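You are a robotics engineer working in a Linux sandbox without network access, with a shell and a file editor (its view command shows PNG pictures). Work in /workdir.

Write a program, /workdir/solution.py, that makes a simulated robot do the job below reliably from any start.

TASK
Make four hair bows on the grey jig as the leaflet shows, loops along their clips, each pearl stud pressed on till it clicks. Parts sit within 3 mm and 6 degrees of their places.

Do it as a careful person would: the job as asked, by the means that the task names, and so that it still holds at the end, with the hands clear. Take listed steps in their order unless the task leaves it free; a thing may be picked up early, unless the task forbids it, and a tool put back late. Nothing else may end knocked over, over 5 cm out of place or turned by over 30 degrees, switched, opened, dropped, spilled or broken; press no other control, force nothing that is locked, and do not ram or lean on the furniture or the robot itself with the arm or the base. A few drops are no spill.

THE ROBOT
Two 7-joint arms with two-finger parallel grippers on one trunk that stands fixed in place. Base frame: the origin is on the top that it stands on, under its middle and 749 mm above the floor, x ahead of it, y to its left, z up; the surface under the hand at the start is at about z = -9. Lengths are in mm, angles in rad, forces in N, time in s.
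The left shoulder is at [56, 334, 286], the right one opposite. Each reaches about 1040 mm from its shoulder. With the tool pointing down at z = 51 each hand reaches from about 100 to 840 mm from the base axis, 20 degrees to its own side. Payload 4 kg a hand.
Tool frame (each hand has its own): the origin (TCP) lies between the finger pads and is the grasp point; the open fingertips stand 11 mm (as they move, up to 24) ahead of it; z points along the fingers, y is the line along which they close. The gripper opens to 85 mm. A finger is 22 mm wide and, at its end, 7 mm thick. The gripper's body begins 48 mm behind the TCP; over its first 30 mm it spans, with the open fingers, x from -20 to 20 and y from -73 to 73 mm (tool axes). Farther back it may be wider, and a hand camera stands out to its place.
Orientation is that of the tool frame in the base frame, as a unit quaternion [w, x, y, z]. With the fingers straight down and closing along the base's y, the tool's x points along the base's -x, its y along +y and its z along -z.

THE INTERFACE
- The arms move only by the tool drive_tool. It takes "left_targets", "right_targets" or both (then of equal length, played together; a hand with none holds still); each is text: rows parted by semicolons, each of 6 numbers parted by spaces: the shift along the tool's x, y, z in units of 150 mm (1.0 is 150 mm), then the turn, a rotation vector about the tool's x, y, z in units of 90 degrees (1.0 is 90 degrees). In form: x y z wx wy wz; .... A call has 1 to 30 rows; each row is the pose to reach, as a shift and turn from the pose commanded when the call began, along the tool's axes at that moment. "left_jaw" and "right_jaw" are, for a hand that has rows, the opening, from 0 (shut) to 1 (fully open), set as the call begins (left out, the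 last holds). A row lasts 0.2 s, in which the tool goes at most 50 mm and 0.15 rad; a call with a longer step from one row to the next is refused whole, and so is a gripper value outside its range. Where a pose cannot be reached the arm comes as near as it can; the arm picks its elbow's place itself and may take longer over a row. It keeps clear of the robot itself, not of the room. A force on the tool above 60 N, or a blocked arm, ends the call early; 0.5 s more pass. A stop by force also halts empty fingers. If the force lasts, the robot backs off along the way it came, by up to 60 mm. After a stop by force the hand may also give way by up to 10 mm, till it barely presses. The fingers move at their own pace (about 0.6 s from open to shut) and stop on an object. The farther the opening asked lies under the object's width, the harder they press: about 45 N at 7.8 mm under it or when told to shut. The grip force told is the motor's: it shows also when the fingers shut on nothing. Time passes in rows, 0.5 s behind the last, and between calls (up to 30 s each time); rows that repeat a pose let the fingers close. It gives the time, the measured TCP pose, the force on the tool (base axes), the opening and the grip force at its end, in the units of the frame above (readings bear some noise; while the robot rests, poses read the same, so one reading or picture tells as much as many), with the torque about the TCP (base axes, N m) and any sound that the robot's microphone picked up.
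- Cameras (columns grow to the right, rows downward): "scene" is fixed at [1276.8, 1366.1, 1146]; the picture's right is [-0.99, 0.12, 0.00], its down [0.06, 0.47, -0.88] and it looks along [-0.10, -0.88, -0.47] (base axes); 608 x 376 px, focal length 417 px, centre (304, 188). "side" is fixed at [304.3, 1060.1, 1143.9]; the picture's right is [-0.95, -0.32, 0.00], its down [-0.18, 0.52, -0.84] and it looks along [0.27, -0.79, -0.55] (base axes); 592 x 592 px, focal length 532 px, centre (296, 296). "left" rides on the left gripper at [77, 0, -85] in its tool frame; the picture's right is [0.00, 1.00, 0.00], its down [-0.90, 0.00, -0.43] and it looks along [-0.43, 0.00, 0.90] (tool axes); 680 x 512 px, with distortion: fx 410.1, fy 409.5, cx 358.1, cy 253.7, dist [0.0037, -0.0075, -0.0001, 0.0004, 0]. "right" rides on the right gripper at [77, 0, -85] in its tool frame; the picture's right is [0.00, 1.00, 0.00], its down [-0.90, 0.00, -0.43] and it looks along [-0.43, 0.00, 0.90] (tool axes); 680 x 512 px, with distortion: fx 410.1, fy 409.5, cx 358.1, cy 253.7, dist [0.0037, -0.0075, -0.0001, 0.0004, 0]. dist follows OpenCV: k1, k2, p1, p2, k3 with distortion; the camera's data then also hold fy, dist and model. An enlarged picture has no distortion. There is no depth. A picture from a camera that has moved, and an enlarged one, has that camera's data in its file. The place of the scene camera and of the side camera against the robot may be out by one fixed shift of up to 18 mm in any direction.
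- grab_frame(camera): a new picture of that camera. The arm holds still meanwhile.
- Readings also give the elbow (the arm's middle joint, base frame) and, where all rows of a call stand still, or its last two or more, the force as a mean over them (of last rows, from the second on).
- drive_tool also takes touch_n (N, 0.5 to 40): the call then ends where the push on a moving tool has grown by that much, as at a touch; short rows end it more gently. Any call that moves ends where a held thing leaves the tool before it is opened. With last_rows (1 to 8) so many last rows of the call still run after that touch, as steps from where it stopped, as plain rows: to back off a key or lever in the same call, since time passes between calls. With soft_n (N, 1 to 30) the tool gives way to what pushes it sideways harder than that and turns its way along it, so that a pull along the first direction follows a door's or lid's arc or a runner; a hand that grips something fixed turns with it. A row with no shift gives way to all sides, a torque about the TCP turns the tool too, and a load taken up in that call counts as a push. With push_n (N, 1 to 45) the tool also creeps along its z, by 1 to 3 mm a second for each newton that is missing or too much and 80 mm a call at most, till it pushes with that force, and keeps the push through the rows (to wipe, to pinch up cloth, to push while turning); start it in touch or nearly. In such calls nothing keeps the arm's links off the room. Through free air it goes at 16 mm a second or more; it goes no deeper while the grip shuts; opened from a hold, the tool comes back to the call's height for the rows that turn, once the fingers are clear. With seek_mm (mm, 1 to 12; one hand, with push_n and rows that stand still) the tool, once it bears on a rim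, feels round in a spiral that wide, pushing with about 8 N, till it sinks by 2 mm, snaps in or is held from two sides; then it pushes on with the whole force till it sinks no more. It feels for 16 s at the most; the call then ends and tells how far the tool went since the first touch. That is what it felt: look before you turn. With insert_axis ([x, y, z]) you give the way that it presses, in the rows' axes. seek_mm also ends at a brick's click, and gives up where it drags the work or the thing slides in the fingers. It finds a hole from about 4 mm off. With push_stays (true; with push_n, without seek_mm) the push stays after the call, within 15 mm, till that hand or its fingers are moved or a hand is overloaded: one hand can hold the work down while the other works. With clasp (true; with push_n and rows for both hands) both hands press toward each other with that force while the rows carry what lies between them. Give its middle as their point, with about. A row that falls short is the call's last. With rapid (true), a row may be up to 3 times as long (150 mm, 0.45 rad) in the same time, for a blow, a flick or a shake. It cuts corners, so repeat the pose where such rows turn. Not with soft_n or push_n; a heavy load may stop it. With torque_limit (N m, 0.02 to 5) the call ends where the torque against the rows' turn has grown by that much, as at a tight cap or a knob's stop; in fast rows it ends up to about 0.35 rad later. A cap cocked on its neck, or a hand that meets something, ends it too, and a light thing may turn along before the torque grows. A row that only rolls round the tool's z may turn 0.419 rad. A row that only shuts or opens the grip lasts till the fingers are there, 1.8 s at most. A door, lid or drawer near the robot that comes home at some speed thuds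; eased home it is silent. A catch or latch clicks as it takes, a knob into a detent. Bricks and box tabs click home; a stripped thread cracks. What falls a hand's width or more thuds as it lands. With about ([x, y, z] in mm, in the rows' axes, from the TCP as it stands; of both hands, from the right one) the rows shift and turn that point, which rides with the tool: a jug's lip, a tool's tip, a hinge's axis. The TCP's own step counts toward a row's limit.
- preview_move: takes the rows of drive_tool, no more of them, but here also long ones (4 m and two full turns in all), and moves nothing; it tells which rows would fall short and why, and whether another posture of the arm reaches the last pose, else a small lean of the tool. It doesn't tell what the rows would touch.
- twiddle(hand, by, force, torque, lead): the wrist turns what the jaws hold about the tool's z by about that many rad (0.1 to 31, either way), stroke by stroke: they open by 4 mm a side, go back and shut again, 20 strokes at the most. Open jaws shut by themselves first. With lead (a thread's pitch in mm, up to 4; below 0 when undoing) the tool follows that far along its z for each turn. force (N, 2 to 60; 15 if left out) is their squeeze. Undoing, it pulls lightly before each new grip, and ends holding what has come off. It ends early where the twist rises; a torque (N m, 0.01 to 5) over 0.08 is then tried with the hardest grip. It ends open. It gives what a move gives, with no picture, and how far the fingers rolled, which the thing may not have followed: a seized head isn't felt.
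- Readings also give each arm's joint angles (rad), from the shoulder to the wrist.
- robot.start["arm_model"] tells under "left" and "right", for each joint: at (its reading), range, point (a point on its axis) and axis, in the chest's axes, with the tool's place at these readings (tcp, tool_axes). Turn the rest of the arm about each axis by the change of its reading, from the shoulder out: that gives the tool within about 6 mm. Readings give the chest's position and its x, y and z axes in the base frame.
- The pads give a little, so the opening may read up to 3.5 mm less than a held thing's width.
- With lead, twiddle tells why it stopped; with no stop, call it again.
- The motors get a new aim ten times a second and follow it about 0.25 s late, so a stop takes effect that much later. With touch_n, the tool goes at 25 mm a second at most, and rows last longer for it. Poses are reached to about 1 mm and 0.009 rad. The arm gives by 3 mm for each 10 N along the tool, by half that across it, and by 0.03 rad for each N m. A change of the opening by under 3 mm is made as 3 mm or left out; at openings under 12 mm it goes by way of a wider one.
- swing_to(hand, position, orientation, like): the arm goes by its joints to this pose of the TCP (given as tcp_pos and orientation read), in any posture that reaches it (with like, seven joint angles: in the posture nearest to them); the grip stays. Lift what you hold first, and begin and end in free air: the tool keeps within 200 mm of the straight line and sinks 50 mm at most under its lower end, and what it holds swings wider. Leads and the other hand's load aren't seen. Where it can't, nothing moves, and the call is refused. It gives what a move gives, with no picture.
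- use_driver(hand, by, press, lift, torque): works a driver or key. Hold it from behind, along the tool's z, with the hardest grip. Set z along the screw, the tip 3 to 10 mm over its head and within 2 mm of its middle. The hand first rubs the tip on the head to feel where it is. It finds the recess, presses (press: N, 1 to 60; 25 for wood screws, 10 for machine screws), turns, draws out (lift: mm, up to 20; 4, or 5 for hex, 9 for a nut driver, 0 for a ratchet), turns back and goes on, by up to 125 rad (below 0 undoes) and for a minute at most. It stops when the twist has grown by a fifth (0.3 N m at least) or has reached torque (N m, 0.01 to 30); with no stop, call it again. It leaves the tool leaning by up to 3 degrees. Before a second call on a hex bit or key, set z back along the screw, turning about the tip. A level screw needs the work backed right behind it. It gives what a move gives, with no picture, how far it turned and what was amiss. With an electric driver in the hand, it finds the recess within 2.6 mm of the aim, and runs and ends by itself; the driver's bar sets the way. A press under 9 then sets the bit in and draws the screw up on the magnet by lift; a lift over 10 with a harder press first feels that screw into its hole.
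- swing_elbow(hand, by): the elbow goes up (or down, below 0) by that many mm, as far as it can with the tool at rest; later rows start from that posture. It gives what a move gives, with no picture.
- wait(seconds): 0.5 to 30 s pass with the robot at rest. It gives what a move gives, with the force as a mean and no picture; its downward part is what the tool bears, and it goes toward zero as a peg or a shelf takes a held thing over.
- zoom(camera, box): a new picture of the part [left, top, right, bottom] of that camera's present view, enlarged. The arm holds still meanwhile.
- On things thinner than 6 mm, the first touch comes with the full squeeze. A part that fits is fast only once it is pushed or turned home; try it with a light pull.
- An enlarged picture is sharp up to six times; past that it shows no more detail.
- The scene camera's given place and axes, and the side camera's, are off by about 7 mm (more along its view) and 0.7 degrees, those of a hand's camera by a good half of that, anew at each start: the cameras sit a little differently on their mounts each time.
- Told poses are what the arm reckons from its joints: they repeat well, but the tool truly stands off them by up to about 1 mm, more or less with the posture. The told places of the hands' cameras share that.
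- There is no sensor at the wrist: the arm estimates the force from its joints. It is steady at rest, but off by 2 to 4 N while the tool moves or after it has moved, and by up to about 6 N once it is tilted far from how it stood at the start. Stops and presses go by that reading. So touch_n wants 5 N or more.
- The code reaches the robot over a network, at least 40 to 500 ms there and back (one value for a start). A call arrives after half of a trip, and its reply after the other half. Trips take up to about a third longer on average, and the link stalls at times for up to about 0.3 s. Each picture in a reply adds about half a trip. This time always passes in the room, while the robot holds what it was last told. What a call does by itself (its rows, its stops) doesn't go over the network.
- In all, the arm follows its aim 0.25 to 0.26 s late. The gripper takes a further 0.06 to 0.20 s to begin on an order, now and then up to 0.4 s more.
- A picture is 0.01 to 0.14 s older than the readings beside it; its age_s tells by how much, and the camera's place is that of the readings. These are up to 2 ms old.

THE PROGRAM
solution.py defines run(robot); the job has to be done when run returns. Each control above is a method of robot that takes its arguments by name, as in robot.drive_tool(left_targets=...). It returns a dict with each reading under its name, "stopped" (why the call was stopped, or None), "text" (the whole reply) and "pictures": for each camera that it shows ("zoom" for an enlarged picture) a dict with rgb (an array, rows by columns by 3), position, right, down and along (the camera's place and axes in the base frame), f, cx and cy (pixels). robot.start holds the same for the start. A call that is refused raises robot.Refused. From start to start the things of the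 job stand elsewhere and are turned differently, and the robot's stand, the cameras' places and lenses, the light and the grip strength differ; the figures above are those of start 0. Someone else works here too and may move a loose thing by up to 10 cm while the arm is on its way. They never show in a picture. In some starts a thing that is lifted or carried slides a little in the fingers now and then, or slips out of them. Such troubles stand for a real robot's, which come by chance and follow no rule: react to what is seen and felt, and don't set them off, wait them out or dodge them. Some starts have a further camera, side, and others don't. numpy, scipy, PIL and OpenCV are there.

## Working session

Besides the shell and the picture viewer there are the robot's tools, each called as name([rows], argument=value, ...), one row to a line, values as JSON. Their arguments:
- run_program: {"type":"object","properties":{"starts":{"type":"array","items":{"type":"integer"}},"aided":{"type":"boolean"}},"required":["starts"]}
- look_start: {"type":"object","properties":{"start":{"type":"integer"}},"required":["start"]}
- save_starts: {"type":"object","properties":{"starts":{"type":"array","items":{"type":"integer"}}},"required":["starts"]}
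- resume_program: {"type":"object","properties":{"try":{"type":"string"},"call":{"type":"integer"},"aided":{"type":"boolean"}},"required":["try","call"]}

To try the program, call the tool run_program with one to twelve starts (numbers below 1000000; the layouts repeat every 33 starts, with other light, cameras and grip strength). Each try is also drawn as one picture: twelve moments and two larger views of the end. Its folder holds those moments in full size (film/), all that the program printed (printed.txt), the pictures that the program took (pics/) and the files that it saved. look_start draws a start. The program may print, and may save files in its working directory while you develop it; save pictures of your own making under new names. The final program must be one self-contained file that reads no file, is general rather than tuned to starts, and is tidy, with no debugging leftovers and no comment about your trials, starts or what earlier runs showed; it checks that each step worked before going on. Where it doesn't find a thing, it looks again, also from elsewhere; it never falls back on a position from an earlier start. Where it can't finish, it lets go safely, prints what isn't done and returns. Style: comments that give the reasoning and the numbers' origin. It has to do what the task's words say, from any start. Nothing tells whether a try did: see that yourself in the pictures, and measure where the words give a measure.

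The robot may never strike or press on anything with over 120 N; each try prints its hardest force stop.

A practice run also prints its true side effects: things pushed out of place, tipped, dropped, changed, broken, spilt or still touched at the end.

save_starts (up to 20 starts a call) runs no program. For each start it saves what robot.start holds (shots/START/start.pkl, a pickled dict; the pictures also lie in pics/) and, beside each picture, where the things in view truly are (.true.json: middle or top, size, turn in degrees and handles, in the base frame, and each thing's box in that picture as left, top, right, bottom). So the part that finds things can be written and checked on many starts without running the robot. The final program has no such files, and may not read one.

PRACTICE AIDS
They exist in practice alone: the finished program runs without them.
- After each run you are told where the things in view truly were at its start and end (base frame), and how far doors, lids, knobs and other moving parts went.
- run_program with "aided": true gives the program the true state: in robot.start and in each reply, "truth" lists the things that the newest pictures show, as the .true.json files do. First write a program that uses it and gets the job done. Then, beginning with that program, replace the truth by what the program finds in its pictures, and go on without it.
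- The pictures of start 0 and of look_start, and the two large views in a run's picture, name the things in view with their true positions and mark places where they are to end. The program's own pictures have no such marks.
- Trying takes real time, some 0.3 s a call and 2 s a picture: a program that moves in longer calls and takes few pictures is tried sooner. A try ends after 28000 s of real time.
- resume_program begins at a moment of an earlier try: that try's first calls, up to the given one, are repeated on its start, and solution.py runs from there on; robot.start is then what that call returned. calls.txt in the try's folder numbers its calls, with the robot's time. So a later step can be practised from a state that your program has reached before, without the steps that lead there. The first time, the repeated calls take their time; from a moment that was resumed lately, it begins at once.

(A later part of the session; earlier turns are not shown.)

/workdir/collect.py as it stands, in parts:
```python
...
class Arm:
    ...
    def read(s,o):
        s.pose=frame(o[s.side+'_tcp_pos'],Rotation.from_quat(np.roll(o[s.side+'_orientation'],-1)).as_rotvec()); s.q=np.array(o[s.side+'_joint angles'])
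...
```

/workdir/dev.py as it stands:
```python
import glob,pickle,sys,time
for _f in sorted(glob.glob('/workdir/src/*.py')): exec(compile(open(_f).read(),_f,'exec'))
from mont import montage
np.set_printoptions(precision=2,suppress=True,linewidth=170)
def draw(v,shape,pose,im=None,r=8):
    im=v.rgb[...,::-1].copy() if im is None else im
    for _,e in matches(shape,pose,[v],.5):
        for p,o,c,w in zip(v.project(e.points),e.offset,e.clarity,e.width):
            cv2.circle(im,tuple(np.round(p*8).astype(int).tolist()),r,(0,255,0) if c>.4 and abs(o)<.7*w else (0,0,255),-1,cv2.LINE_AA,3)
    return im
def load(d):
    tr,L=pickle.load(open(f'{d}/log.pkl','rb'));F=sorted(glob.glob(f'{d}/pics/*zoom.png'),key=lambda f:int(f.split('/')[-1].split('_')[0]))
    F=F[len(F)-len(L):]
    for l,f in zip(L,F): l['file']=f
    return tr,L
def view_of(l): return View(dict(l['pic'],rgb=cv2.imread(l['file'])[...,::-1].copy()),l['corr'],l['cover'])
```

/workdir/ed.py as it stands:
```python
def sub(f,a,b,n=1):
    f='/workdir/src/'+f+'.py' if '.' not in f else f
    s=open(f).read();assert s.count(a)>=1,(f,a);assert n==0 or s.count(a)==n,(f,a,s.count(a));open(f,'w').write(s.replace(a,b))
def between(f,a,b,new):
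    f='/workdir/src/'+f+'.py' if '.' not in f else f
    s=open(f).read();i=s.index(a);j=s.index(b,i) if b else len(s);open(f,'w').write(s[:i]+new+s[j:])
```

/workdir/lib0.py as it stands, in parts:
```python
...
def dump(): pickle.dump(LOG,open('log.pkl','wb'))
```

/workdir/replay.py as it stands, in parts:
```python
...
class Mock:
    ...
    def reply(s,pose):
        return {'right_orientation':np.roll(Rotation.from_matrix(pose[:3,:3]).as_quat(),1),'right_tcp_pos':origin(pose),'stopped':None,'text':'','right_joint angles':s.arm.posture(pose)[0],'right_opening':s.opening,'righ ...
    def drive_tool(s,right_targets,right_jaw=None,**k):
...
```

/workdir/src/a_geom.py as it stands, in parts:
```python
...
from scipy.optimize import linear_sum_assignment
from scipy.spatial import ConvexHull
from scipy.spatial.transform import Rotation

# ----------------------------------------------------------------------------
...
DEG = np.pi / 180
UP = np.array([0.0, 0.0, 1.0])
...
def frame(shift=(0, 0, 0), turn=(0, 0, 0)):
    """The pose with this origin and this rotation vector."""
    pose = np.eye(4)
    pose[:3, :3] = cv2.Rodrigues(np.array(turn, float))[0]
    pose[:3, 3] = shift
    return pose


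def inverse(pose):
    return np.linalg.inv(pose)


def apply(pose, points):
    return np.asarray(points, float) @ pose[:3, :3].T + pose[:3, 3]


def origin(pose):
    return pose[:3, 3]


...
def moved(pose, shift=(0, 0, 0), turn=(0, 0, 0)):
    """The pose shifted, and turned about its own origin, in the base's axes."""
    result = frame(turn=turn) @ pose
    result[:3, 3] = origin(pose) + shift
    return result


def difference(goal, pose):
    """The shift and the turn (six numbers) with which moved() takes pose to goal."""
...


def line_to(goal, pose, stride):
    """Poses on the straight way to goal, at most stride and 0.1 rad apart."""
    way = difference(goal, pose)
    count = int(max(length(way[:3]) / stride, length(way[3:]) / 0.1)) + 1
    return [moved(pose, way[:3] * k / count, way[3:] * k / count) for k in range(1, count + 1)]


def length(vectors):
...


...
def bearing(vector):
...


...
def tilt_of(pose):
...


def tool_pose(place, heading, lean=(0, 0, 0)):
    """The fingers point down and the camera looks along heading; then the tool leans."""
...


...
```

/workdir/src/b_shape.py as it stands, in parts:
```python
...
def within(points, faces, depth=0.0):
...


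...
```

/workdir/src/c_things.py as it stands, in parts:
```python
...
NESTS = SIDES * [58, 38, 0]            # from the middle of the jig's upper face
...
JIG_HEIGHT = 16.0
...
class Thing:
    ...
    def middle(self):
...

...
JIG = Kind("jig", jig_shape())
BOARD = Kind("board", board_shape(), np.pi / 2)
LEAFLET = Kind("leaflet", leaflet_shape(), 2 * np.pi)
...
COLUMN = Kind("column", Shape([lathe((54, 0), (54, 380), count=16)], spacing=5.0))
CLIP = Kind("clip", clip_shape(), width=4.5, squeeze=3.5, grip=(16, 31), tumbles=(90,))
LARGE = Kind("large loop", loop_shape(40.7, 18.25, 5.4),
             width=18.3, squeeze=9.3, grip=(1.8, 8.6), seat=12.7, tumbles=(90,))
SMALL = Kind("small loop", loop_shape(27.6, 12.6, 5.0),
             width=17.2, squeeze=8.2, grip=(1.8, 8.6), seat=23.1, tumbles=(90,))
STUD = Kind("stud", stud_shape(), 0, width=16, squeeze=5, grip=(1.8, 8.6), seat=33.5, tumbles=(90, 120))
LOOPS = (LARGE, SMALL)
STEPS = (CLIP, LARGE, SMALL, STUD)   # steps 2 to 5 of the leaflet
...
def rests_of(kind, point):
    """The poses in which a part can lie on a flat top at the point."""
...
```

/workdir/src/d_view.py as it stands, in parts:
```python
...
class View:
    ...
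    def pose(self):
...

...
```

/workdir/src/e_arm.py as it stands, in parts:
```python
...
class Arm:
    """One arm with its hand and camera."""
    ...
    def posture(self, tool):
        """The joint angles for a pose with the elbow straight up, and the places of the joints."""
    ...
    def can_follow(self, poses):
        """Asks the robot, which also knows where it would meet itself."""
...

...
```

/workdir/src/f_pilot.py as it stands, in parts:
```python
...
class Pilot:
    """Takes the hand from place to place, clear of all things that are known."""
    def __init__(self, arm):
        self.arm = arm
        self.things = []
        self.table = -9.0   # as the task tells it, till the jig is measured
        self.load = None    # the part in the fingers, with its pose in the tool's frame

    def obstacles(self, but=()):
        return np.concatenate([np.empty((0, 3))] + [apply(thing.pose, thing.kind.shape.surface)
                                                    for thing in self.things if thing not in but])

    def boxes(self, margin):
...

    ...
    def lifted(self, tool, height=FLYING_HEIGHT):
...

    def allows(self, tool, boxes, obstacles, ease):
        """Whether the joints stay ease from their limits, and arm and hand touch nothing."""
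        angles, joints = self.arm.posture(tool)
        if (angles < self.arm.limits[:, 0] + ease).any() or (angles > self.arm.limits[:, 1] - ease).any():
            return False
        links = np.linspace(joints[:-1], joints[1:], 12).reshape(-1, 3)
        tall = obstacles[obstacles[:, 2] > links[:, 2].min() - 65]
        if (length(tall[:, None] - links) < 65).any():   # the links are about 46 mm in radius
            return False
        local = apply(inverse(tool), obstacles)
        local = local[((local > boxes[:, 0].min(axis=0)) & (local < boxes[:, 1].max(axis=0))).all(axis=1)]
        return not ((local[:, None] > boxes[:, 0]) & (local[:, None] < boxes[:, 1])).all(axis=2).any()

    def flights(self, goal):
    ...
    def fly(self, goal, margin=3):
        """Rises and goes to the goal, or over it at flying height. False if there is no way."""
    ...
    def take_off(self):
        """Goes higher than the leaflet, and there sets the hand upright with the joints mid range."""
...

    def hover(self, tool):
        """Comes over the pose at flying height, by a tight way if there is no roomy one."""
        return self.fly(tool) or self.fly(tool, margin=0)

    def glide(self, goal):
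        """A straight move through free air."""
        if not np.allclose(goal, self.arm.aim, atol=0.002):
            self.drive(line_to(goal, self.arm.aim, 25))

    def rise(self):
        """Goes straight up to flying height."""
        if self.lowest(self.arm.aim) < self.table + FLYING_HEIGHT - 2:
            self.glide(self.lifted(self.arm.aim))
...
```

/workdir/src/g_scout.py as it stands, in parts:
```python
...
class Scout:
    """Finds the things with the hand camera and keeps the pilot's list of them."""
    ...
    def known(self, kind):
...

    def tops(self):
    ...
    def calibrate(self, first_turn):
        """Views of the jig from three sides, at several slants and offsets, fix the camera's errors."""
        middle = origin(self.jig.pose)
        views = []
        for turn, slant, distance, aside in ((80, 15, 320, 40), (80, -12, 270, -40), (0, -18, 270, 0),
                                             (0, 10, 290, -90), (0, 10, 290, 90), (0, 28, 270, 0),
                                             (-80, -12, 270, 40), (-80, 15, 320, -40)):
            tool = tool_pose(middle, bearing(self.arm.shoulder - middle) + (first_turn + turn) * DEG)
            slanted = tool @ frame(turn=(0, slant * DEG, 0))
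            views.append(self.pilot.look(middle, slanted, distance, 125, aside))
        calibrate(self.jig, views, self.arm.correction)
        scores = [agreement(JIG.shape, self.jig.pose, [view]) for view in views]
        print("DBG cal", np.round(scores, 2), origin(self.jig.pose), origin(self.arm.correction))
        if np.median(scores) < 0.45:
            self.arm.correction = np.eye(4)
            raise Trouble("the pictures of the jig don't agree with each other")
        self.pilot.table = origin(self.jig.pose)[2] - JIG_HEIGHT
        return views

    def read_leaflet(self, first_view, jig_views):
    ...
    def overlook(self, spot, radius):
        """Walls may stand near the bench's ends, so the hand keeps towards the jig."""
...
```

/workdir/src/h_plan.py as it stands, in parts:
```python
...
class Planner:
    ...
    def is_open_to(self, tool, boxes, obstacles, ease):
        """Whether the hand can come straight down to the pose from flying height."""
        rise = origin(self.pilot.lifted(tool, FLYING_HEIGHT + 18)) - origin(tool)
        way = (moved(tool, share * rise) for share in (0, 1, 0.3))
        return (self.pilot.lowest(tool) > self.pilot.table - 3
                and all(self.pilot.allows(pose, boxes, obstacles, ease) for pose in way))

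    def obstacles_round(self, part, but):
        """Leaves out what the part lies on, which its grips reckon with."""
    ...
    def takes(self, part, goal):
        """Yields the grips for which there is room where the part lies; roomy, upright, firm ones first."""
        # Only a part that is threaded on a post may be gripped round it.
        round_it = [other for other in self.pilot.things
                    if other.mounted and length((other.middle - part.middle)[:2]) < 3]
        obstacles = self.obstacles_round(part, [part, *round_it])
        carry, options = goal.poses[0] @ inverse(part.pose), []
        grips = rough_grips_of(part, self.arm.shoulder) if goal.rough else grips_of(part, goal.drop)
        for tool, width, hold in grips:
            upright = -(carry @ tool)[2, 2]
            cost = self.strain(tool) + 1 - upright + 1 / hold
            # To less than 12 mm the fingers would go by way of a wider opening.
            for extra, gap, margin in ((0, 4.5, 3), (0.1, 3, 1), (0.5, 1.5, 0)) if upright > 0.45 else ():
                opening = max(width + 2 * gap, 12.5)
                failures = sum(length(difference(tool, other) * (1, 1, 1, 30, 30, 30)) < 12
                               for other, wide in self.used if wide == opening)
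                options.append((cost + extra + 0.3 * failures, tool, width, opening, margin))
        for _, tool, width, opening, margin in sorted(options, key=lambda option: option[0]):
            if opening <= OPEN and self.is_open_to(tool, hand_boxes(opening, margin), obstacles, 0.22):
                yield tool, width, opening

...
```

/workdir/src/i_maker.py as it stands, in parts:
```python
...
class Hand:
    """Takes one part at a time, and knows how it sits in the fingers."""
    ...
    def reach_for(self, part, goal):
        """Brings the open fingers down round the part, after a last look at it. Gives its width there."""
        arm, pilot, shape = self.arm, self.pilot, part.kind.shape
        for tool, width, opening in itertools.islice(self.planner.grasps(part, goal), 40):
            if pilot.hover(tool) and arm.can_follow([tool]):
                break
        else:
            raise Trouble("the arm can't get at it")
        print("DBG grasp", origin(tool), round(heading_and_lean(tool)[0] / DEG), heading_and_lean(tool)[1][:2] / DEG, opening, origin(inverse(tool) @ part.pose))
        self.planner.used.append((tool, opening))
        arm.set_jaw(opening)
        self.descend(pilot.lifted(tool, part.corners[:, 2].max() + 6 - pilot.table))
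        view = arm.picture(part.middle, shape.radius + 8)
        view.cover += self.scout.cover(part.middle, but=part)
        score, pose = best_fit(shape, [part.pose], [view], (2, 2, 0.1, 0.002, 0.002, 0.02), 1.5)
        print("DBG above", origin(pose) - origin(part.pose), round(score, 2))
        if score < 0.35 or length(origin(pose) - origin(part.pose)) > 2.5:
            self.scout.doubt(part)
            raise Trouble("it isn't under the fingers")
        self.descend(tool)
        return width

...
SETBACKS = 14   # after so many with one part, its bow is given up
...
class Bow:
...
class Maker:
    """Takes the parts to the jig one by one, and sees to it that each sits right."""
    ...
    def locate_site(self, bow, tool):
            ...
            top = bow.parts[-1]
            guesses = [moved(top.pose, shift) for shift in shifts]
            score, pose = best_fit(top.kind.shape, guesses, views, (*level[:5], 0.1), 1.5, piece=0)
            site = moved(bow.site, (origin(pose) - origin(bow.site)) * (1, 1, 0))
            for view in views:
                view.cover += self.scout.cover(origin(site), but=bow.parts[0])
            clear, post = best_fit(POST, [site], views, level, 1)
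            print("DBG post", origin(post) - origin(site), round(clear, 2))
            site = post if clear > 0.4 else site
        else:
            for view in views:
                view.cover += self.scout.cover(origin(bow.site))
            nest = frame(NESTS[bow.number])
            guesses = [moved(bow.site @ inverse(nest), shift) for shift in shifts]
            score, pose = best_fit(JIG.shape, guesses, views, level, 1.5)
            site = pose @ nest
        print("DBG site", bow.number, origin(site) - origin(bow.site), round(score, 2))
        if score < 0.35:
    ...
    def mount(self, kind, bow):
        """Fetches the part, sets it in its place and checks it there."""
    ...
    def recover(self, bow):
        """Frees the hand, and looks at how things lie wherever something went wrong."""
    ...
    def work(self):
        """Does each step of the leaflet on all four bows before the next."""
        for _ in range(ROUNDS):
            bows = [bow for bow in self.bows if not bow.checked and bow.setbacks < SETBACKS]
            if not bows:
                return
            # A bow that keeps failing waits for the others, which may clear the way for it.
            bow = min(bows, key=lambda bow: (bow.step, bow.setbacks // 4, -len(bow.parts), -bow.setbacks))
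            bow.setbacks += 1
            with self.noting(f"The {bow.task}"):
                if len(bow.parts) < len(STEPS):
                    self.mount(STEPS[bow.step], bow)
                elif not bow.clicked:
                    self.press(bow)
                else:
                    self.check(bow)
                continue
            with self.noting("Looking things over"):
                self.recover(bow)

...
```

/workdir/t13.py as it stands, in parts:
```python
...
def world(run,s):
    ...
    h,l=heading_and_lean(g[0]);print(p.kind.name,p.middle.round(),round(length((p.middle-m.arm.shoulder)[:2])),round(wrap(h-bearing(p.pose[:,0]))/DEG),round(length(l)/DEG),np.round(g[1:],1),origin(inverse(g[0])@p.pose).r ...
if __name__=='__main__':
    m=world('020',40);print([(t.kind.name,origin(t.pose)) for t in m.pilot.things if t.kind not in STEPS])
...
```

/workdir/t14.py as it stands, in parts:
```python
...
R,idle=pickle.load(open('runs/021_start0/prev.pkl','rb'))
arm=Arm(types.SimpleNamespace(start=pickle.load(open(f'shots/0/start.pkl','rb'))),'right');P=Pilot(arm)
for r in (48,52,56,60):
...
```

```bash
cd /workdir && cat > drift.py <<'EOF'
# drift.py RUN: true turns of mounted loops, where they change
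import pickle,glob,sys,re,numpy as np
for d in sorted(glob.glob(f'runs/{sys.argv[1]}_start*')):
    try: tr,L=pickle.load(open(d+'/log.pkl','rb'))
    except Exception: continue
    jig=[t for t in tr if 'jig' in t['name']][0];S={}
    txt=open(d+'/log.txt').read();turned=[float(x) for x in re.findall(r'([\d.]+) #\d+ turned',txt)];snaps=[float(x) for x in re.findall(r'([\d.]+) #\d+ !! drive_tool heard: snap',txt)]
    a=np.radians(jig['yaw']);R=np.array([[np.cos(a),np.sin(a)],[-np.sin(a),np.cos(a)]])
    for n,l in enumerate(L):
        for t in l['truth'] or []:
            p=R@(np.array(t['centre'][:2])-jig['centre'][:2])
            if 'loop' in t['name'] and np.abs(abs(p)-(58,38)).max()<5 and t['centre'][2]-jig['centre'][2]<36:
                S.setdefault((t['name'][0],int(p[0]>0),int(p[1]>0)),[]).append((l['t'],n,(t['yaw']-jig['yaw']+90)%180-90))
    for k,s in S.items():
        o=''
        for (t0,n0,y0),(t1,n1,y1) in zip(s,s[1:]):
            if abs(y1-y0)>=2: o+=f" {t0:.0f}-{t1:.0f}s {y0:.0f}>{y1:.0f}"+'T'*any(t0<x<t1 for x in turned)+'P'*any(t0<x<t1 for x in snaps)+';'
        if o: print(d[9:],''.join(map(str,k)),o[:330],'end',s[-1][2])
EOF
python3 drift.py 032
```

```text
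start105 l01  605-618s 1>4; 622-646s 4>0T; end 0.0
start105 s01  622-646s 3>0T; end 0.0
start107 s11  663-674s -1>-4; 712-722s -4>-6; 812-838s -6>1T; end 0.0
start108 s10  844-866s 0>-4P; 901-927s -4>0T; end 0.0
start108 s01  927-950s 1>-1P; end -1.0
start111 l01  906-936s 0>23P; 1162-1192s 23>1T; end 0.0
start111 s10  762-772s 0>-2; 906-936s -1>8P; 1232-1259s 8>1T; end 1.0
start111 s01  906-936s 0>62P; 1162-1192s 62>1T; end 0.0
start113 l10  1196-1223s 1>-1T; end -1.0
start113 s10  903-932s 0>-5P; 1107-1132s -5>-2T; 1132-1154s -2>38P; 1196-1223s 38>1T; end 1.0
start114 l00  916-955s 1>5P; 994-1020s 5>0T; end 0.0
start114 s11  697-706s 0>-2; 741-750s -2>2; 842-880s 2>-4P; 1125-1148s -4>0T; end 0.0
start114 s00  916-955s 1>-23P; 994-1020s -23>0T; 1093-1120s 0>-2P; end -2.0
start115 s10  1011-1031s -1>1P; end 1.0
start85 s11  1641-1663s 0>4P; 1694-1712s 4>2T; end 2.0
```

```bash
cd /workdir && cat > mc.py <<'EOF'
# mc.py seed n [code]: random placements through the real mount logic, with a kinematic robot and perfect sight
import glob,pickle,sys,time,io,types,collections
for _f in sorted(glob.glob('/workdir/src/*.py')): exec(compile(''.join(l for l in open(_f) if 'DBG' not in l),_f,'exec'))
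np.set_printoptions(precision=2,suppress=True,linewidth=170)
class Mock:
    class Refused(Exception): pass
    def __init__(s): s.start=pickle.load(open('shots/0/start.pkl','rb'));s.jaw=85.;s.width=0;s.roll=0
    def reply(s,pose):
        q=s.arm.posture(pose)[0];s.roll=max(s.roll,abs(q[4]))
        return {'right_orientation':np.roll(Rotation.from_matrix(pose[:3,:3]).as_quat(),1),'right_tcp_pos':origin(pose),'stopped':None,'text':'','right_joint angles':q,'right_opening':max(s.jaw,s.width),'right_force':[0,0,0]}
    def drive_tool(s,right_targets,right_jaw=None,**k):
        r=np.array(right_targets.split(';')[-1].split(),float)
        if right_jaw is not None:
            s.jaw=right_jaw*85
            if s.jaw>s.width: s.width=0
        return s.reply(s.arm.aim@frame(r[:3]*150,r[3:]*90*DEG))
    def swing_to(s,position,orientation,**k): return s.reply(frame(position,Rotation.from_quat(np.roll(orientation,-1)).as_rotvec()))
    def preview_move(s,**k): return {'text':''}
Arm.picture=lambda *a:types.SimpleNamespace(cover=[])
def best_fit(shape,guesses,*a,**k): return next(((.9,g) for g in guesses),(0,None))
def locate(part,*a): return .8,part.pose
Hand.check_load=lambda s:0;Maker.straighten=lambda *a:0;Maker.follow_jig=lambda *a:0;Scout.scan=lambda s,spot:s.overlook(spot,165);Scout.survey=lambda *a:0
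Maker.choose=lambda s,k,b:[t for t in s.pilot.things if t.colour=='it'][0]
_rf=Hand.reach_for
def rf(s,p,g): s.arm.robot.width=w=_rf(s,p,g);s.picks=getattr(s,'picks',0)+1;return w
Hand.reach_for=rf
_sd=Hand.set_down
def sd(s,goal):
    before=s.source@s.pilot.load.pose;_sd(s,goal);p=s.pilot.things[-1];p.pose=moved(p.pose,(1-goal.drop)*UP)
    if goal.rough and abs(tilt_of(before)-tilt_of(p.pose))>.3:
        r=rests_of(p.kind,p.foot-7*UP)[0 if p.kind in LOOPS else 1];p.pose=moved(r,turn=bearing(p.pose[:,0])*UP)
Hand.set_down=sd
K={k.name:k for k in (*STEPS,JIG,BOARD,LEAFLET,COLUMN)}
W=pickle.load(open('tmp/worlds.pkl','rb'))
def case(seed):
    g=np.random.default_rng(seed);name=list(W)[g.integers(len(W))];r=Mock();r.arm=Arm(r,'right');m=Maker(r.arm);P=m.pilot
    kind,face=[(CLIP,1),(CLIP,1),(CLIP,1),(STUD,1),(STUD,1),(STUD,2),(SMALL,0),(LARGE,0)][g.integers(8)];step=STEPS.index(kind)
    T=[Thing(K[n],p) for n,p in W[name]];P.things+=[t for t in T if t.kind not in STEPS[:step+1]]
    jig=m.scout.jig=m.scout.known(JIG)[0];m.scout.leaflet=m.scout.known(LEAFLET)[0];P.table=jig.pose[2,3]-16
    m.bows=[Bow(i,frame(origin(jig.pose),bearing(jig.pose[:,0])*UP)@frame(n),[]) for i,n in enumerate(NESTS)];bow=m.bows[g.integers(4)]
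    for b in m.bows: b.parts=[Thing(k,b.site@frame(k.seat*UP),mounted=True) for k in STEPS[:step+(b is not bow)]];P.things+=b.parts
    src=[t for t in T if t.kind is kind] or [t for t in T if t.kind is SMALL]
    while 1:
        f=g.choice([0,g.random()]);xy=src[g.integers(len(src))].middle*(1-f)+f*origin(bow.site)+g.normal(0,30,3)
        z=P.table+max([0]+[h for t in m.scout.tops() for h,e in [(16,(120,80)) if t.kind is JIG else (8,(125,125))] if (abs(apply(inverse(t.pose),xy)[:2])<e).all()])
        p=Thing(kind,moved(rests_of(kind,np.r_[xy[:2],z])[face],turn=g.uniform(0,6.28)*UP),'it');pts=apply(p.pose,kind.shape.surface)+UP*1.2
        if length(xy[:2])>110 and not any(within(pts,f).any() for t in P.things for f in t.solids): break
    P.things.append(p);start=p.middle.round();log=[];t0=time.time();P.take_off();m.scout.overlook(jig.middle,165);r.roll=0
    for n in range(SETBACKS):
        bow.setbacks+=1
        try: m.mount(kind,bow)
        except Trouble as e:
            log.append(str(e)[:28])
            try: m.recover(bow)
            except Trouble as e: log.append('R:'+str(e)[:20])
        if len(bow.parts)>step or (len(log)>4 and len(set(log[-5:]))==1): break
    return dict(seed=seed,world=name,kind=kind.name,face=face,at=start,ok=len(bow.parts)>step,picks=getattr(m.hand,'picks',0),log=dict(collections.Counter(log)),roll=round(r.roll,1),t=round(time.time()-t0))
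if __name__=='__main__':
    exec(sys.argv[4] if len(sys.argv)>4 else '');R=[]
    for s in range(int(sys.argv[2]),int(sys.argv[3])):
        R.append(case(s));pickle.dump(R,open(f'tmp/mc_{sys.argv[1]}.pkl','wb'))
EOF
cat > mcs.py <<'EOF'
import pickle,sys,collections,numpy as np
for a in sys.argv[1:]:
    R=pickle.load(open(f'tmp/mc_{a}.pkl','rb'))
    print('==',a,len(R),'failed',sum(not r['ok'] for r in R),'troubled',sum(bool(r['log']) for r in R),'picks',sorted(collections.Counter(r['picks'] for r in R).items()),'roll>2',sum(r['roll']>2 for r in R),'t',np.mean([r['t'] for r in R]).round(1))
    for r in sorted(R,key=lambda r:r['ok'])[:400]:
        if r['log']: print(r['seed'],r['world'],r['kind'],r['face'],r['at'],'ok' if r['ok'] else 'FAIL',r['picks'],r['log'],r['t'])
EOF
cat > mkw.py <<'EOF'
from t13 import *
W={}
for s in [85,*range(105,116)]:
    m=world('032',s);W[s]=[(t.kind.name,t.pose) for t in m.pilot.things];print(s,len(m.scout.known(BOARD)),len(m.scout.known(LEAFLET)),end='; ')
pickle.dump(W,open('tmp/worlds.pkl','wb'))
EOF
python3 mkw.py; export OMP_NUM_THREADS=1 OPENBLAS_NUM_THREADS=1; (timeout 540 python3 mc.py a 0 100 & timeout 540 python3 mc.py b 100 200; wait); python3 mcs.py a b
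```

```text
85 2 1; 105 2 1; 106 2 1; 107 1 1; 108 2 1; 109 2 1; 110 2 1; 111 2 1; 112 2 1; 113 2 1; 114 2 1; 115 2 1; == a 37 failed 0 troubled 0 picks [(1, 9), (2, 19), (3, 7), (4, 2)] roll>2 1 t 13.9
== b 27 failed 1 troubled 1 picks [(1, 15), (2, 2), (3, 6), (4, 3), (5, 1)] roll>2 2 t 19.7
123 85 stud 2 [181. 209.   9.] FAIL 5 {"the arm can't bring it to it": 5} 165
```

```bash
cd /workdir && export OMP_NUM_THREADS=1 OPENBLAS_NUM_THREADS=1; timeout 300 python3 -m cProfile -s tottime mc.py p 0 5 | head -22 | cut -c1-130; python3 - <<'EOF'
from mc import *
print({k:len(v.shape.surface) for k,v in K.items()})
EOF
```

```text
         30709181 function calls (30692379 primitive calls) in 111.004 seconds

   Ordered by: internal time

   ncalls  tottime  percall  cumtime  percall filename:lineno(function)
  1075274   35.444    0.000   35.444    0.000 {method 'reduce' of 'numpy.ufunc' objects}
    29875   29.289    0.001   82.365    0.003 f_pilot.py:38(allows)
   137796    9.165    0.000    9.190    0.000 a_geom.py:44(apply)
   111522    6.403    0.000   28.533    0.000 _linalg.py:2623(norm)
   168185    3.450    0.000   11.426    0.000 h_plan.py:5(grips_of)
   956147    3.287    0.000    3.287    0.000 {Rodrigues}
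    31127    2.081    0.000    4.756    0.000 e_arm.py:76(posture)
  2501212    1.730    0.000    1.730    0.000 {built-in method numpy.array}
   956147    1.338    0.000    6.439    0.000 a_geom.py:32(frame)
        7    1.294    0.185    3.269    0.467 h_plan.py:120(free_spots)
   412223    1.178    0.000    1.794    0.000 e_arm.py:34(box_corners)
  1027647    1.145    0.000    1.592    0.000 _twodim_base_impl.py:176(eye)
   136982    1.001    0.000    1.359    0.000 _index_tricks_impl.py:344(__getitem__)
    71546    0.980    0.000    1.909    0.000 numeric.py:2373(isclose)
      476    0.812    0.002  100.107    0.210 h_plan.py:99(takes)
    87534    0.646    0.000    2.369    0.000 e_arm.py:22(hand_boxes)
   296910    0.614    0.000    2.644    0.000 a_geom.py:56(moved)
{'clip': 1471, 'large loop': 2879, 'small loop': 1701, 'stud': 609, 'jig': 5934, 'board': 10250, 'leaflet': 12069, 'column': 2966}
```

```bash
cd /workdir && cat > e17.py <<'EOF'
from ed import *
sub('f_pilot','''        if (length(tall[:, None] - links) < 65).any():   # the links are about 46 mm in radius
            return False
        local = apply(inverse(tool), obstacles)
        local = local[((local > boxes[:, 0].min(axis=0)) & (local < boxes[:, 1].max(axis=0))).all(axis=1)]
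        return not ((local[:, None] > boxes[:, 0]) & (local[:, None] < boxes[:, 1])).all(axis=2).any()
''','''        if (cdist(links, tall) < 65).any():   # the links are about 46 mm in radius
            return False
        back = inverse(tool)[:3]
        local, low, high = back[:, :3] @ obstacles.T + back[:, 3:], boxes[:, 0, :, None], boxes[:, 1, :, None]
        local = local[:, ((local > low.min(axis=0)) & (local < high.max(axis=0))).all(axis=0)]
        return not ((local > low) & (local < high)).all(axis=1).any()
''')
sub('a_geom','from scipy.spatial import ConvexHull\n','from scipy.spatial import ConvexHull\nfrom scipy.spatial.distance import cdist\n')
EOF
python3 e17.py; export OMP_NUM_THREADS=1 OPENBLAS_NUM_THREADS=1; timeout 300 python3 -m cProfile -s tottime mc.py p 0 5 | head -14 | cut -c1-130;  cat > t30.py <<'EOF'
from mc import *
import mc
_h=Pilot.hover
def h(s,t):
    q=s.arm.posture(s.arm.aim)[0];r=_h(s,t);print('hover',r,bool(s.load),origin(t).round(),q[3:],s.arm.posture(s.lifted(t))[0][3:]);return r
Pilot.hover=h;mc.SETBACKS=int(sys.argv[2])
print(case(int(sys.argv[1])))
EOF
python3 t30.py 123 1
```

```text
         30687967 function calls (30671165 primitive calls) in 39.579 seconds

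   Ordered by: internal time

   ncalls  tottime  percall  cumtime  percall filename:lineno(function)
    29875    6.540    0.000   14.764    0.000 f_pilot.py:38(allows)
    23039    3.177    0.000    3.177    0.000 {built-in method scipy.spatial._distance_pybind.cdist_euclidean}
   168185    3.093    0.000   10.186    0.000 h_plan.py:5(grips_of)
  1052235    3.027    0.000    3.027    0.000 {method 'reduce' of 'numpy.ufunc' objects}
   956147    2.814    0.000    2.814    0.000 {Rodrigues}
  2501212    1.491    0.000    1.491    0.000 {built-in method numpy.array}
    31127    1.281    0.000    3.171    0.000 e_arm.py:76(posture)
   956147    1.179    0.000    5.564    0.000 a_geom.py:33(frame)
        7    1.179    0.168    2.976    0.425 h_plan.py:120(free_spots)
hover True False [179. 208.  28.] [ 1.49 -0.29  0.98  1.99] [ 1.48  0.    0.87 -2.76]
hover False True [156. 233.  32.] [ 1.52  0.    0.72 -2.76] [1.56 0.84 0.91 2.59]
hover True True [179. 208.  28.] [ 1.48  0.    0.87 -2.76] [ 1.48  0.    0.87 -2.76]
{'seed': 123, 'world': 85, 'kind': 'stud', 'face': 2, 'at': array([181., 209.,   9.]), 'ok': False, 'picks': 1, 'log': {"the arm can't bring it to it": 1}, 'roll': np.float64(0.4), 't': 10}
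```

```bash
cd /workdir && cat > e18.py <<'EOF'
from ed import *
between('f_pilot','    def hover(self','    def glide(','''    def hover(self, tool):
        """Comes over the pose at flying height: by a roomy way, by a tight one, or from the home pose."""
        def arrives():
            return self.fly(tool) or self.fly(tool, margin=0)

        if arrives() or (self.fly(self.home, margin=0) and arrives()):
            if self.arm.can_follow([tool]):
                return True
        self.barred.append(tool)
        return False

''')
sub('f_pilot','''        self.load = None    # the part in the fingers, with its pose in the tool's frame
''','''        self.load = None    # the part in the fingers, with its pose in the tool's frame
        self.home = None    # over the jig, where the hand has room to turn and the wrist is mid range
        self.barred = []    # poses to which no way was found
''')
sub('g_scout','''        self.pilot.table = origin(self.jig.pose)[2] - JIG_HEIGHT
''','''        self.pilot.table = origin(self.jig.pose)[2] - JIG_HEIGHT
        self.pilot.home = tool_pose(middle, bearing(self.arm.shoulder - middle))
''')
sub('a_geom','''def line_to(''','''def is_near(pose, other):
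    """Whether a point 30 mm from the origin is within about 12 mm in both poses."""
    return length(difference(pose, other) * (1, 1, 1, 30, 30, 30)) < 12


def line_to(''')
sub('h_plan','''                failures = sum(length(difference(tool, other) * (1, 1, 1, 30, 30, 30)) < 12
                               for other, wide in self.used if wide == opening)
''','''                failures = sum(is_near(tool, other) for other, wide in self.used if wide == opening)
''')
sub('h_plan','''                and all(self.pilot.allows(pose, boxes, obstacles, ease) for pose in way))
''','''                and all(self.pilot.allows(pose, boxes, obstacles, ease) for pose in way)
                and not any(is_near(tool, other) for other in self.pilot.barred))
''')
sub('i_maker','''            if pilot.hover(tool) and arm.can_follow([tool]):
''','''            if pilot.hover(tool):
''')
sub('i_maker','''            bow.setbacks += 1
''','''            if bow.setbacks % 5 == 0:   # what stood in the arm's way may be gone by now
                self.pilot.barred.clear()
            bow.setbacks += 1
''')
sub('i_maker','''            site = post if clear > 0.4 else site
''','''            if clear > 0.4:   # a plain post is proof enough, as a jolt may have turned the loop beneath
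                score, site = max(score, clear - 0.2), post
''')
EOF
python3 e18.py; grep -h "preview" runs/0{19,20,22,32}_start*/log.txt | sed -E 's/^ *[0-9.]+ #[0-9]+ //; s/[0-9.]+/N/g' | cut -c1-170 | sort | uniq -c | sort -rn | head -5; export OMP_NUM_THREADS=1 OPENBLAS_NUM_THREADS=1;  python3 t30.py 123 6 | tail -1;  (timeout 1500 python3 mc.py a 0 300 > tmp/a.txt 2>&1 & timeout 1500 python3 mc.py b 0 300 "_i=Arm.__init__
def i(s,*a): _i(s,*a);s.limits[4]=-2.2,2.2
Arm.__init__=i" > tmp/b.txt 2>&1; wait); python3 mcs.py a b; cat tmp/a.txt tmp/b.txt
```

```text
     58 !! preview_move right hand would fall short: row N (row N: the arm would meet the robot's body; short by N mm and N rad; no clear posture reaches the last pose from here;
     57 !! preview_move right hand would fall short: row N (row N: the arm would meet the other arm; short by N mm and N rad; no clear posture reaches the last pose from here; it
     49 !! preview_move right hand would fall short: row N, N, N, N, N, N, N, N, N, N, N, N, N, N (row N: the arm would meet the other arm; short by N mm and N rad; no clear post
     44 !! preview_move right hand would fall short: row N, N, N, N, N, N, N, N, N, N, N, N, N, N, N, N, N, N, N, N, N, N, N (row N: the arm would meet the other arm; short by N 
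     44 !! preview_move right hand would fall short: row N, N, N, N, N, N, N, N, N, N, N (row N: the arm would meet the other arm; short by N mm and N rad; no clear posture reach
hover True False [179. 208.  28.] [ 1.49 -0.29  0.98  1.99] [ 1.48  0.    0.87 -2.76]
Still running in the background as job /tmp/bash_jobs.1000/e075ff5f0d40 (pid 10706).Traceback (most recent call last):
  File "/workdir/t30.py", line 7, in <module>
    print(case(int(sys.argv[1])))
          ~~~~^^^^^^^^^^^^^^^^^^
  File "/workdir/mc.py", line 51, in case
    try: m.mount(kind,bow)
         ~~~~~~~^^^^^^^^^^
  File "/workdir/src/i_maker.py", line 293, in mount
    print("DBG ====", kind.name, bow.number)
            ^^^^^^^^^^^^^^^^^^^^^^^^
  File "/workdir/mc.py", line 29, in sd
    before=s.source@s.pilot.load.pose;_sd(s,goal);p=s.pilot.things[-1];p.pose=moved(p.pose,(1-goal.drop)*UP)
                                      ~~~^^^^^^^^
  File "/workdir/src/i_maker.py", line 90, in set_down
    tools = [pose @ inverse(self.pilot.load.pose) for pose in goal.poses]
                        ^^^^^^^^^^^^^^^^^^^^^^^^^^^^^^^^^^^^^^
  File "/workdir/src/i_maker.py", line 82, in line_up
    raise Trouble("there is no room for the hand at its place")
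           ^^^^^^^^^^^^^^^^^^^^^^
  File "/workdir/t30.py", line 5, in h
    q=s.arm.posture(s.arm.aim)[0];r=_h(s,t);print('hover',r,bool(s.load),origin(t).round(),q[3:],s.arm.posture(s.lifted(t))[0][3:]);return r
                                    ~~^^^^^
  File "/workdir/src/f_pilot.py", line 121, in hover
    if arrives() or (self.fly(self.home, margin=0) and arrives()):
                     ~~~~~~~~^^^^^^^^^^^^^^^^^^^^^
  File "/workdir/src/f_pilot.py", line 71, in fly
    arm, goal = self.arm, self.lifted(goal)
                          ~~~~~~~~~~~^^^^^^
  File "/workdir/src/f_pilot.py", line 38, in lifted
    return moved(tool, UP * max(0, self.table + height - self.lowest(tool)))
                                                         ~~~~~~~~~~~^^^^^^
  File "/workdir/src/f_pilot.py", line 35, in lowest
    return apply(tool, np.concatenate(points))[:, 2].min()
           ~~~~~^^^^^^^^^^^^^^^^^^^^^^^^^^^^^^
  File "/workdir/src/a_geom.py", line 46, in apply
    return np.asarray(points, float) @ pose[:3, :3].T + pose[:3, 3]
                                       ~~~~^^^^^^^^
TypeError: 'NoneType' object is not subscriptable
```

```bash
cd /workdir && cat /tmp/bash_jobs.1000/e075ff5f0d40/stdout | tail -20; tail -5 /tmp/bash_jobs.1000/e075ff5f0d40/stderr; cat mc.py; cat mcs.py; wc -l src/*
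```

```text
                        ^^^^^^^^^^^^^^^^^^^^^^^^^^^^^^^^^^^^^^
  File "/workdir/src/i_maker.py", line 82, in line_up
    raise Trouble("there is no room for the hand at its place")
           ^^^^^^^^^^^^^^^^^^^^^^
  File "/workdir/src/f_pilot.py", line 121, in hover
    if arrives() or (self.fly(self.home, margin=0) and arrives()):
                     ~~~~~~~~^^^^^^^^^^^^^^^^^^^^^
  File "/workdir/src/f_pilot.py", line 71, in fly
    arm, goal = self.arm, self.lifted(goal)
                          ~~~~~~~~~~~^^^^^^
  File "/workdir/src/f_pilot.py", line 38, in lifted
    return moved(tool, UP * max(0, self.table + height - self.lowest(tool)))
                                                         ~~~~~~~~~~~^^^^^^
  File "/workdir/src/f_pilot.py", line 35, in lowest
    return apply(tool, np.concatenate(points))[:, 2].min()
           ~~~~~^^^^^^^^^^^^^^^^^^^^^^^^^^^^^^
  File "/workdir/src/a_geom.py", line 46, in apply
    return np.asarray(points, float) @ pose[:3, :3].T + pose[:3, 3]
                                       ~~~~^^^^^^^^
TypeError: 'NoneType' object is not subscriptable
           ~~~~~^^^^^^^^^^^^^^^^^^^^^^^^^^^^^^
  File "/workdir/src/a_geom.py", line 46, in apply
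    return np.asarray(points, float) @ pose[:3, :3].T + pose[:3, 3]
                                       ~~~~^^^^^^^^
TypeError: 'NoneType' object is not subscriptable
# mc.py seed n [code]: random placements through the real mount logic, with a kinematic robot and perfect sight
import glob,pickle,sys,time,io,types,collections
for _f in sorted(glob.glob('/workdir/src/*.py')): exec(compile(''.join(l for l in open(_f) if 'DBG' not in l),_f,'exec'))
np.set_printoptions(precision=2,suppress=True,linewidth=170)
class Mock:
    class Refused(Exception): pass
    def __init__(s): s.start=pickle.load(open('shots/0/start.pkl','rb'));s.jaw=85.;s.width=0;s.roll=0
    def reply(s,pose):
        q=s.arm.posture(pose)[0];s.roll=max(s.roll,abs(q[4]))
        return {'right_orientation':np.roll(Rotation.from_matrix(pose[:3,:3]).as_quat(),1),'right_tcp_pos':origin(pose),'stopped':None,'text':'','right_joint angles':q,'right_opening':max(s.jaw,s.width),'right_force':[0,0,0]}
    def drive_tool(s,right_targets,right_jaw=None,**k):
        r=np.array(right_targets.split(';')[-1].split(),float)
        if right_jaw is not None:
            s.jaw=right_jaw*85
            if s.jaw>s.width: s.width=0
        return s.reply(s.arm.aim@frame(r[:3]*150,r[3:]*90*DEG))
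    def swing_to(s,position,orientation,**k): return s.reply(frame(position,Rotation.from_quat(np.roll(orientation,-1)).as_rotvec()))
    def preview_move(s,**k): return {'text':''}
Arm.picture=lambda *a:types.SimpleNamespace(cover=[])
def best_fit(shape,guesses,*a,**k): return next(((.9,g) for g in guesses),(0,None))
def locate(part,*a): return .8,part.pose
Hand.check_load=lambda s:0;Maker.straighten=lambda *a:0;Maker.follow_jig=lambda *a:0;Scout.scan=lambda s,spot:s.overlook(spot,165);Scout.survey=lambda *a:0
Maker.choose=lambda s,k,b:[t for t in s.pilot.things if t.colour=='it'][0]
_rf=Hand.reach_for
def rf(s,p,g): s.arm.robot.width=w=_rf(s,p,g);s.picks=getattr(s,'picks',0)+1;return w
Hand.reach_for=rf
_sd=Hand.set_down
def sd(s,goal):
    before=s.source@s.pilot.load.pose;_sd(s,goal);p=s.pilot.things[-1];p.pose=moved(p.pose,(1-goal.drop)*UP)
    if goal.rough and abs(tilt_of(before)-tilt_of(p.pose))>.3:
        r=rests_of(p.kind,p.foot-7*UP)[0 if p.kind in LOOPS else 1];p.pose=moved(r,turn=bearing(p.pose[:,0])*UP)
Hand.set_down=sd
K={k.name:k for k in (*STEPS,JIG,BOARD,LEAFLET,COLUMN)}
W=pickle.load(open('tmp/worlds.pkl','rb'))
def case(seed):
    g=np.random.default_rng(seed);name=list(W)[g.integers(len(W))];r=Mock();r.arm=Arm(r,'right');m=Maker(r.arm);P=m.pilot
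    kind,face=[(CLIP,1),(CLIP,1),(CLIP,1),(STUD,1),(STUD,1),(STUD,2),(SMALL,0),(LARGE,0)][g.integers(8)];step=STEPS.index(kind)
    T=[Thing(K[n],p) for n,p in W[name]];P.things+=[t for t in T if t.kind not in STEPS[:step+1]]
    jig=m.scout.jig=m.scout.known(JIG)[0];m.scout.leaflet=m.scout.known(LEAFLET)[0];P.table=jig.pose[2,3]-16
    m.bows=[Bow(i,frame(origin(jig.pose),bearing(jig.pose[:,0])*UP)@frame(n),[]) for i,n in enumerate(NESTS)];bow=m.bows[g.integers(4)]
    for b in m.bows: b.parts=[Thing(k,b.site@frame(k.seat*UP),mounted=True) for k in STEPS[:step+(b is not bow)]];P.things+=b.parts
    src=[t for t in T if t.kind is kind] or [t for t in T if t.kind is SMALL]
    while 1:
        f=g.choice([0,g.random()]);xy=src[g.integers(len(src))].middle*(1-f)+f*origin(bow.site)+g.normal(0,30,3)
        z=P.table+max([0]+[h for t in m.scout.tops() for h,e in [(16,(120,80)) if t.kind is JIG else (8,(125,125))] if (abs(apply(inverse(t.pose),xy)[:2])<e).all()])
        p=Thing(kind,moved(rests_of(kind,np.r_[xy[:2],z])[face],turn=g.uniform(0,6.28)*UP),'it');pts=apply(p.pose,kind.shape.surface)+UP*1.2
        if length(xy[:2])>110 and not any(within(pts,f).any() for t in P.things for f in t.solids): break
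    P.things.append(p);start=p.middle.round();log=[];t0=time.time();P.take_off();m.scout.overlook(jig.middle,165);r.roll=0
    for n in range(SETBACKS):
        bow.setbacks+=1
        try: m.mount(kind,bow)
        except Trouble as e:
            log.append(str(e)[:28])
            try: m.recover(bow)
            except Trouble as e: log.append('R:'+str(e)[:20])
        if len(bow.parts)>step or (len(log)>4 and len(set(log[-5:]))==1): break
    return dict(seed=seed,world=name,kind=kind.name,face=face,at=start,ok=len(bow.parts)>step,picks=getattr(m.hand,'picks',0),log=dict(collections.Counter(log)),roll=round(r.roll,1),t=round(time.time()-t0))
if __name__=='__main__':
    exec(sys.argv[4] if len(sys.argv)>4 else '');R=[]
    for s in range(int(sys.argv[2]),int(sys.argv[3])):
        R.append(case(s));pickle.dump(R,open(f'tmp/mc_{sys.argv[1]}.pkl','wb'))
import pickle,sys,collections,numpy as np
for a in sys.argv[1:]:
    R=pickle.load(open(f'tmp/mc_{a}.pkl','rb'))
    print('==',a,len(R),'failed',sum(not r['ok'] for r in R),'troubled',sum(bool(r['log']) for r in R),'picks',sorted(collections.Counter(r['picks'] for r in R).items()),'roll>2',sum(r['roll']>2 for r in R),'t',np.mean([r['t'] for r in R]).round(1))
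    for r in sorted(R,key=lambda r:r['ok'])[:400]:
        if r['log']: print(r['seed'],r['world'],r['kind'],r['face'],r['at'],'ok' if r['ok'] else 'FAIL',r['picks'],r['log'],r['t'])
   121 src/a_geom.py
   107 src/b_shape.py
   153 src/c_things.py
   287 src/d_view.py
   163 src/e_arm.py
   169 src/f_pilot.py
   341 src/g_scout.py
   169 src/h_plan.py
   484 src/i_maker.py
  1994 total
```

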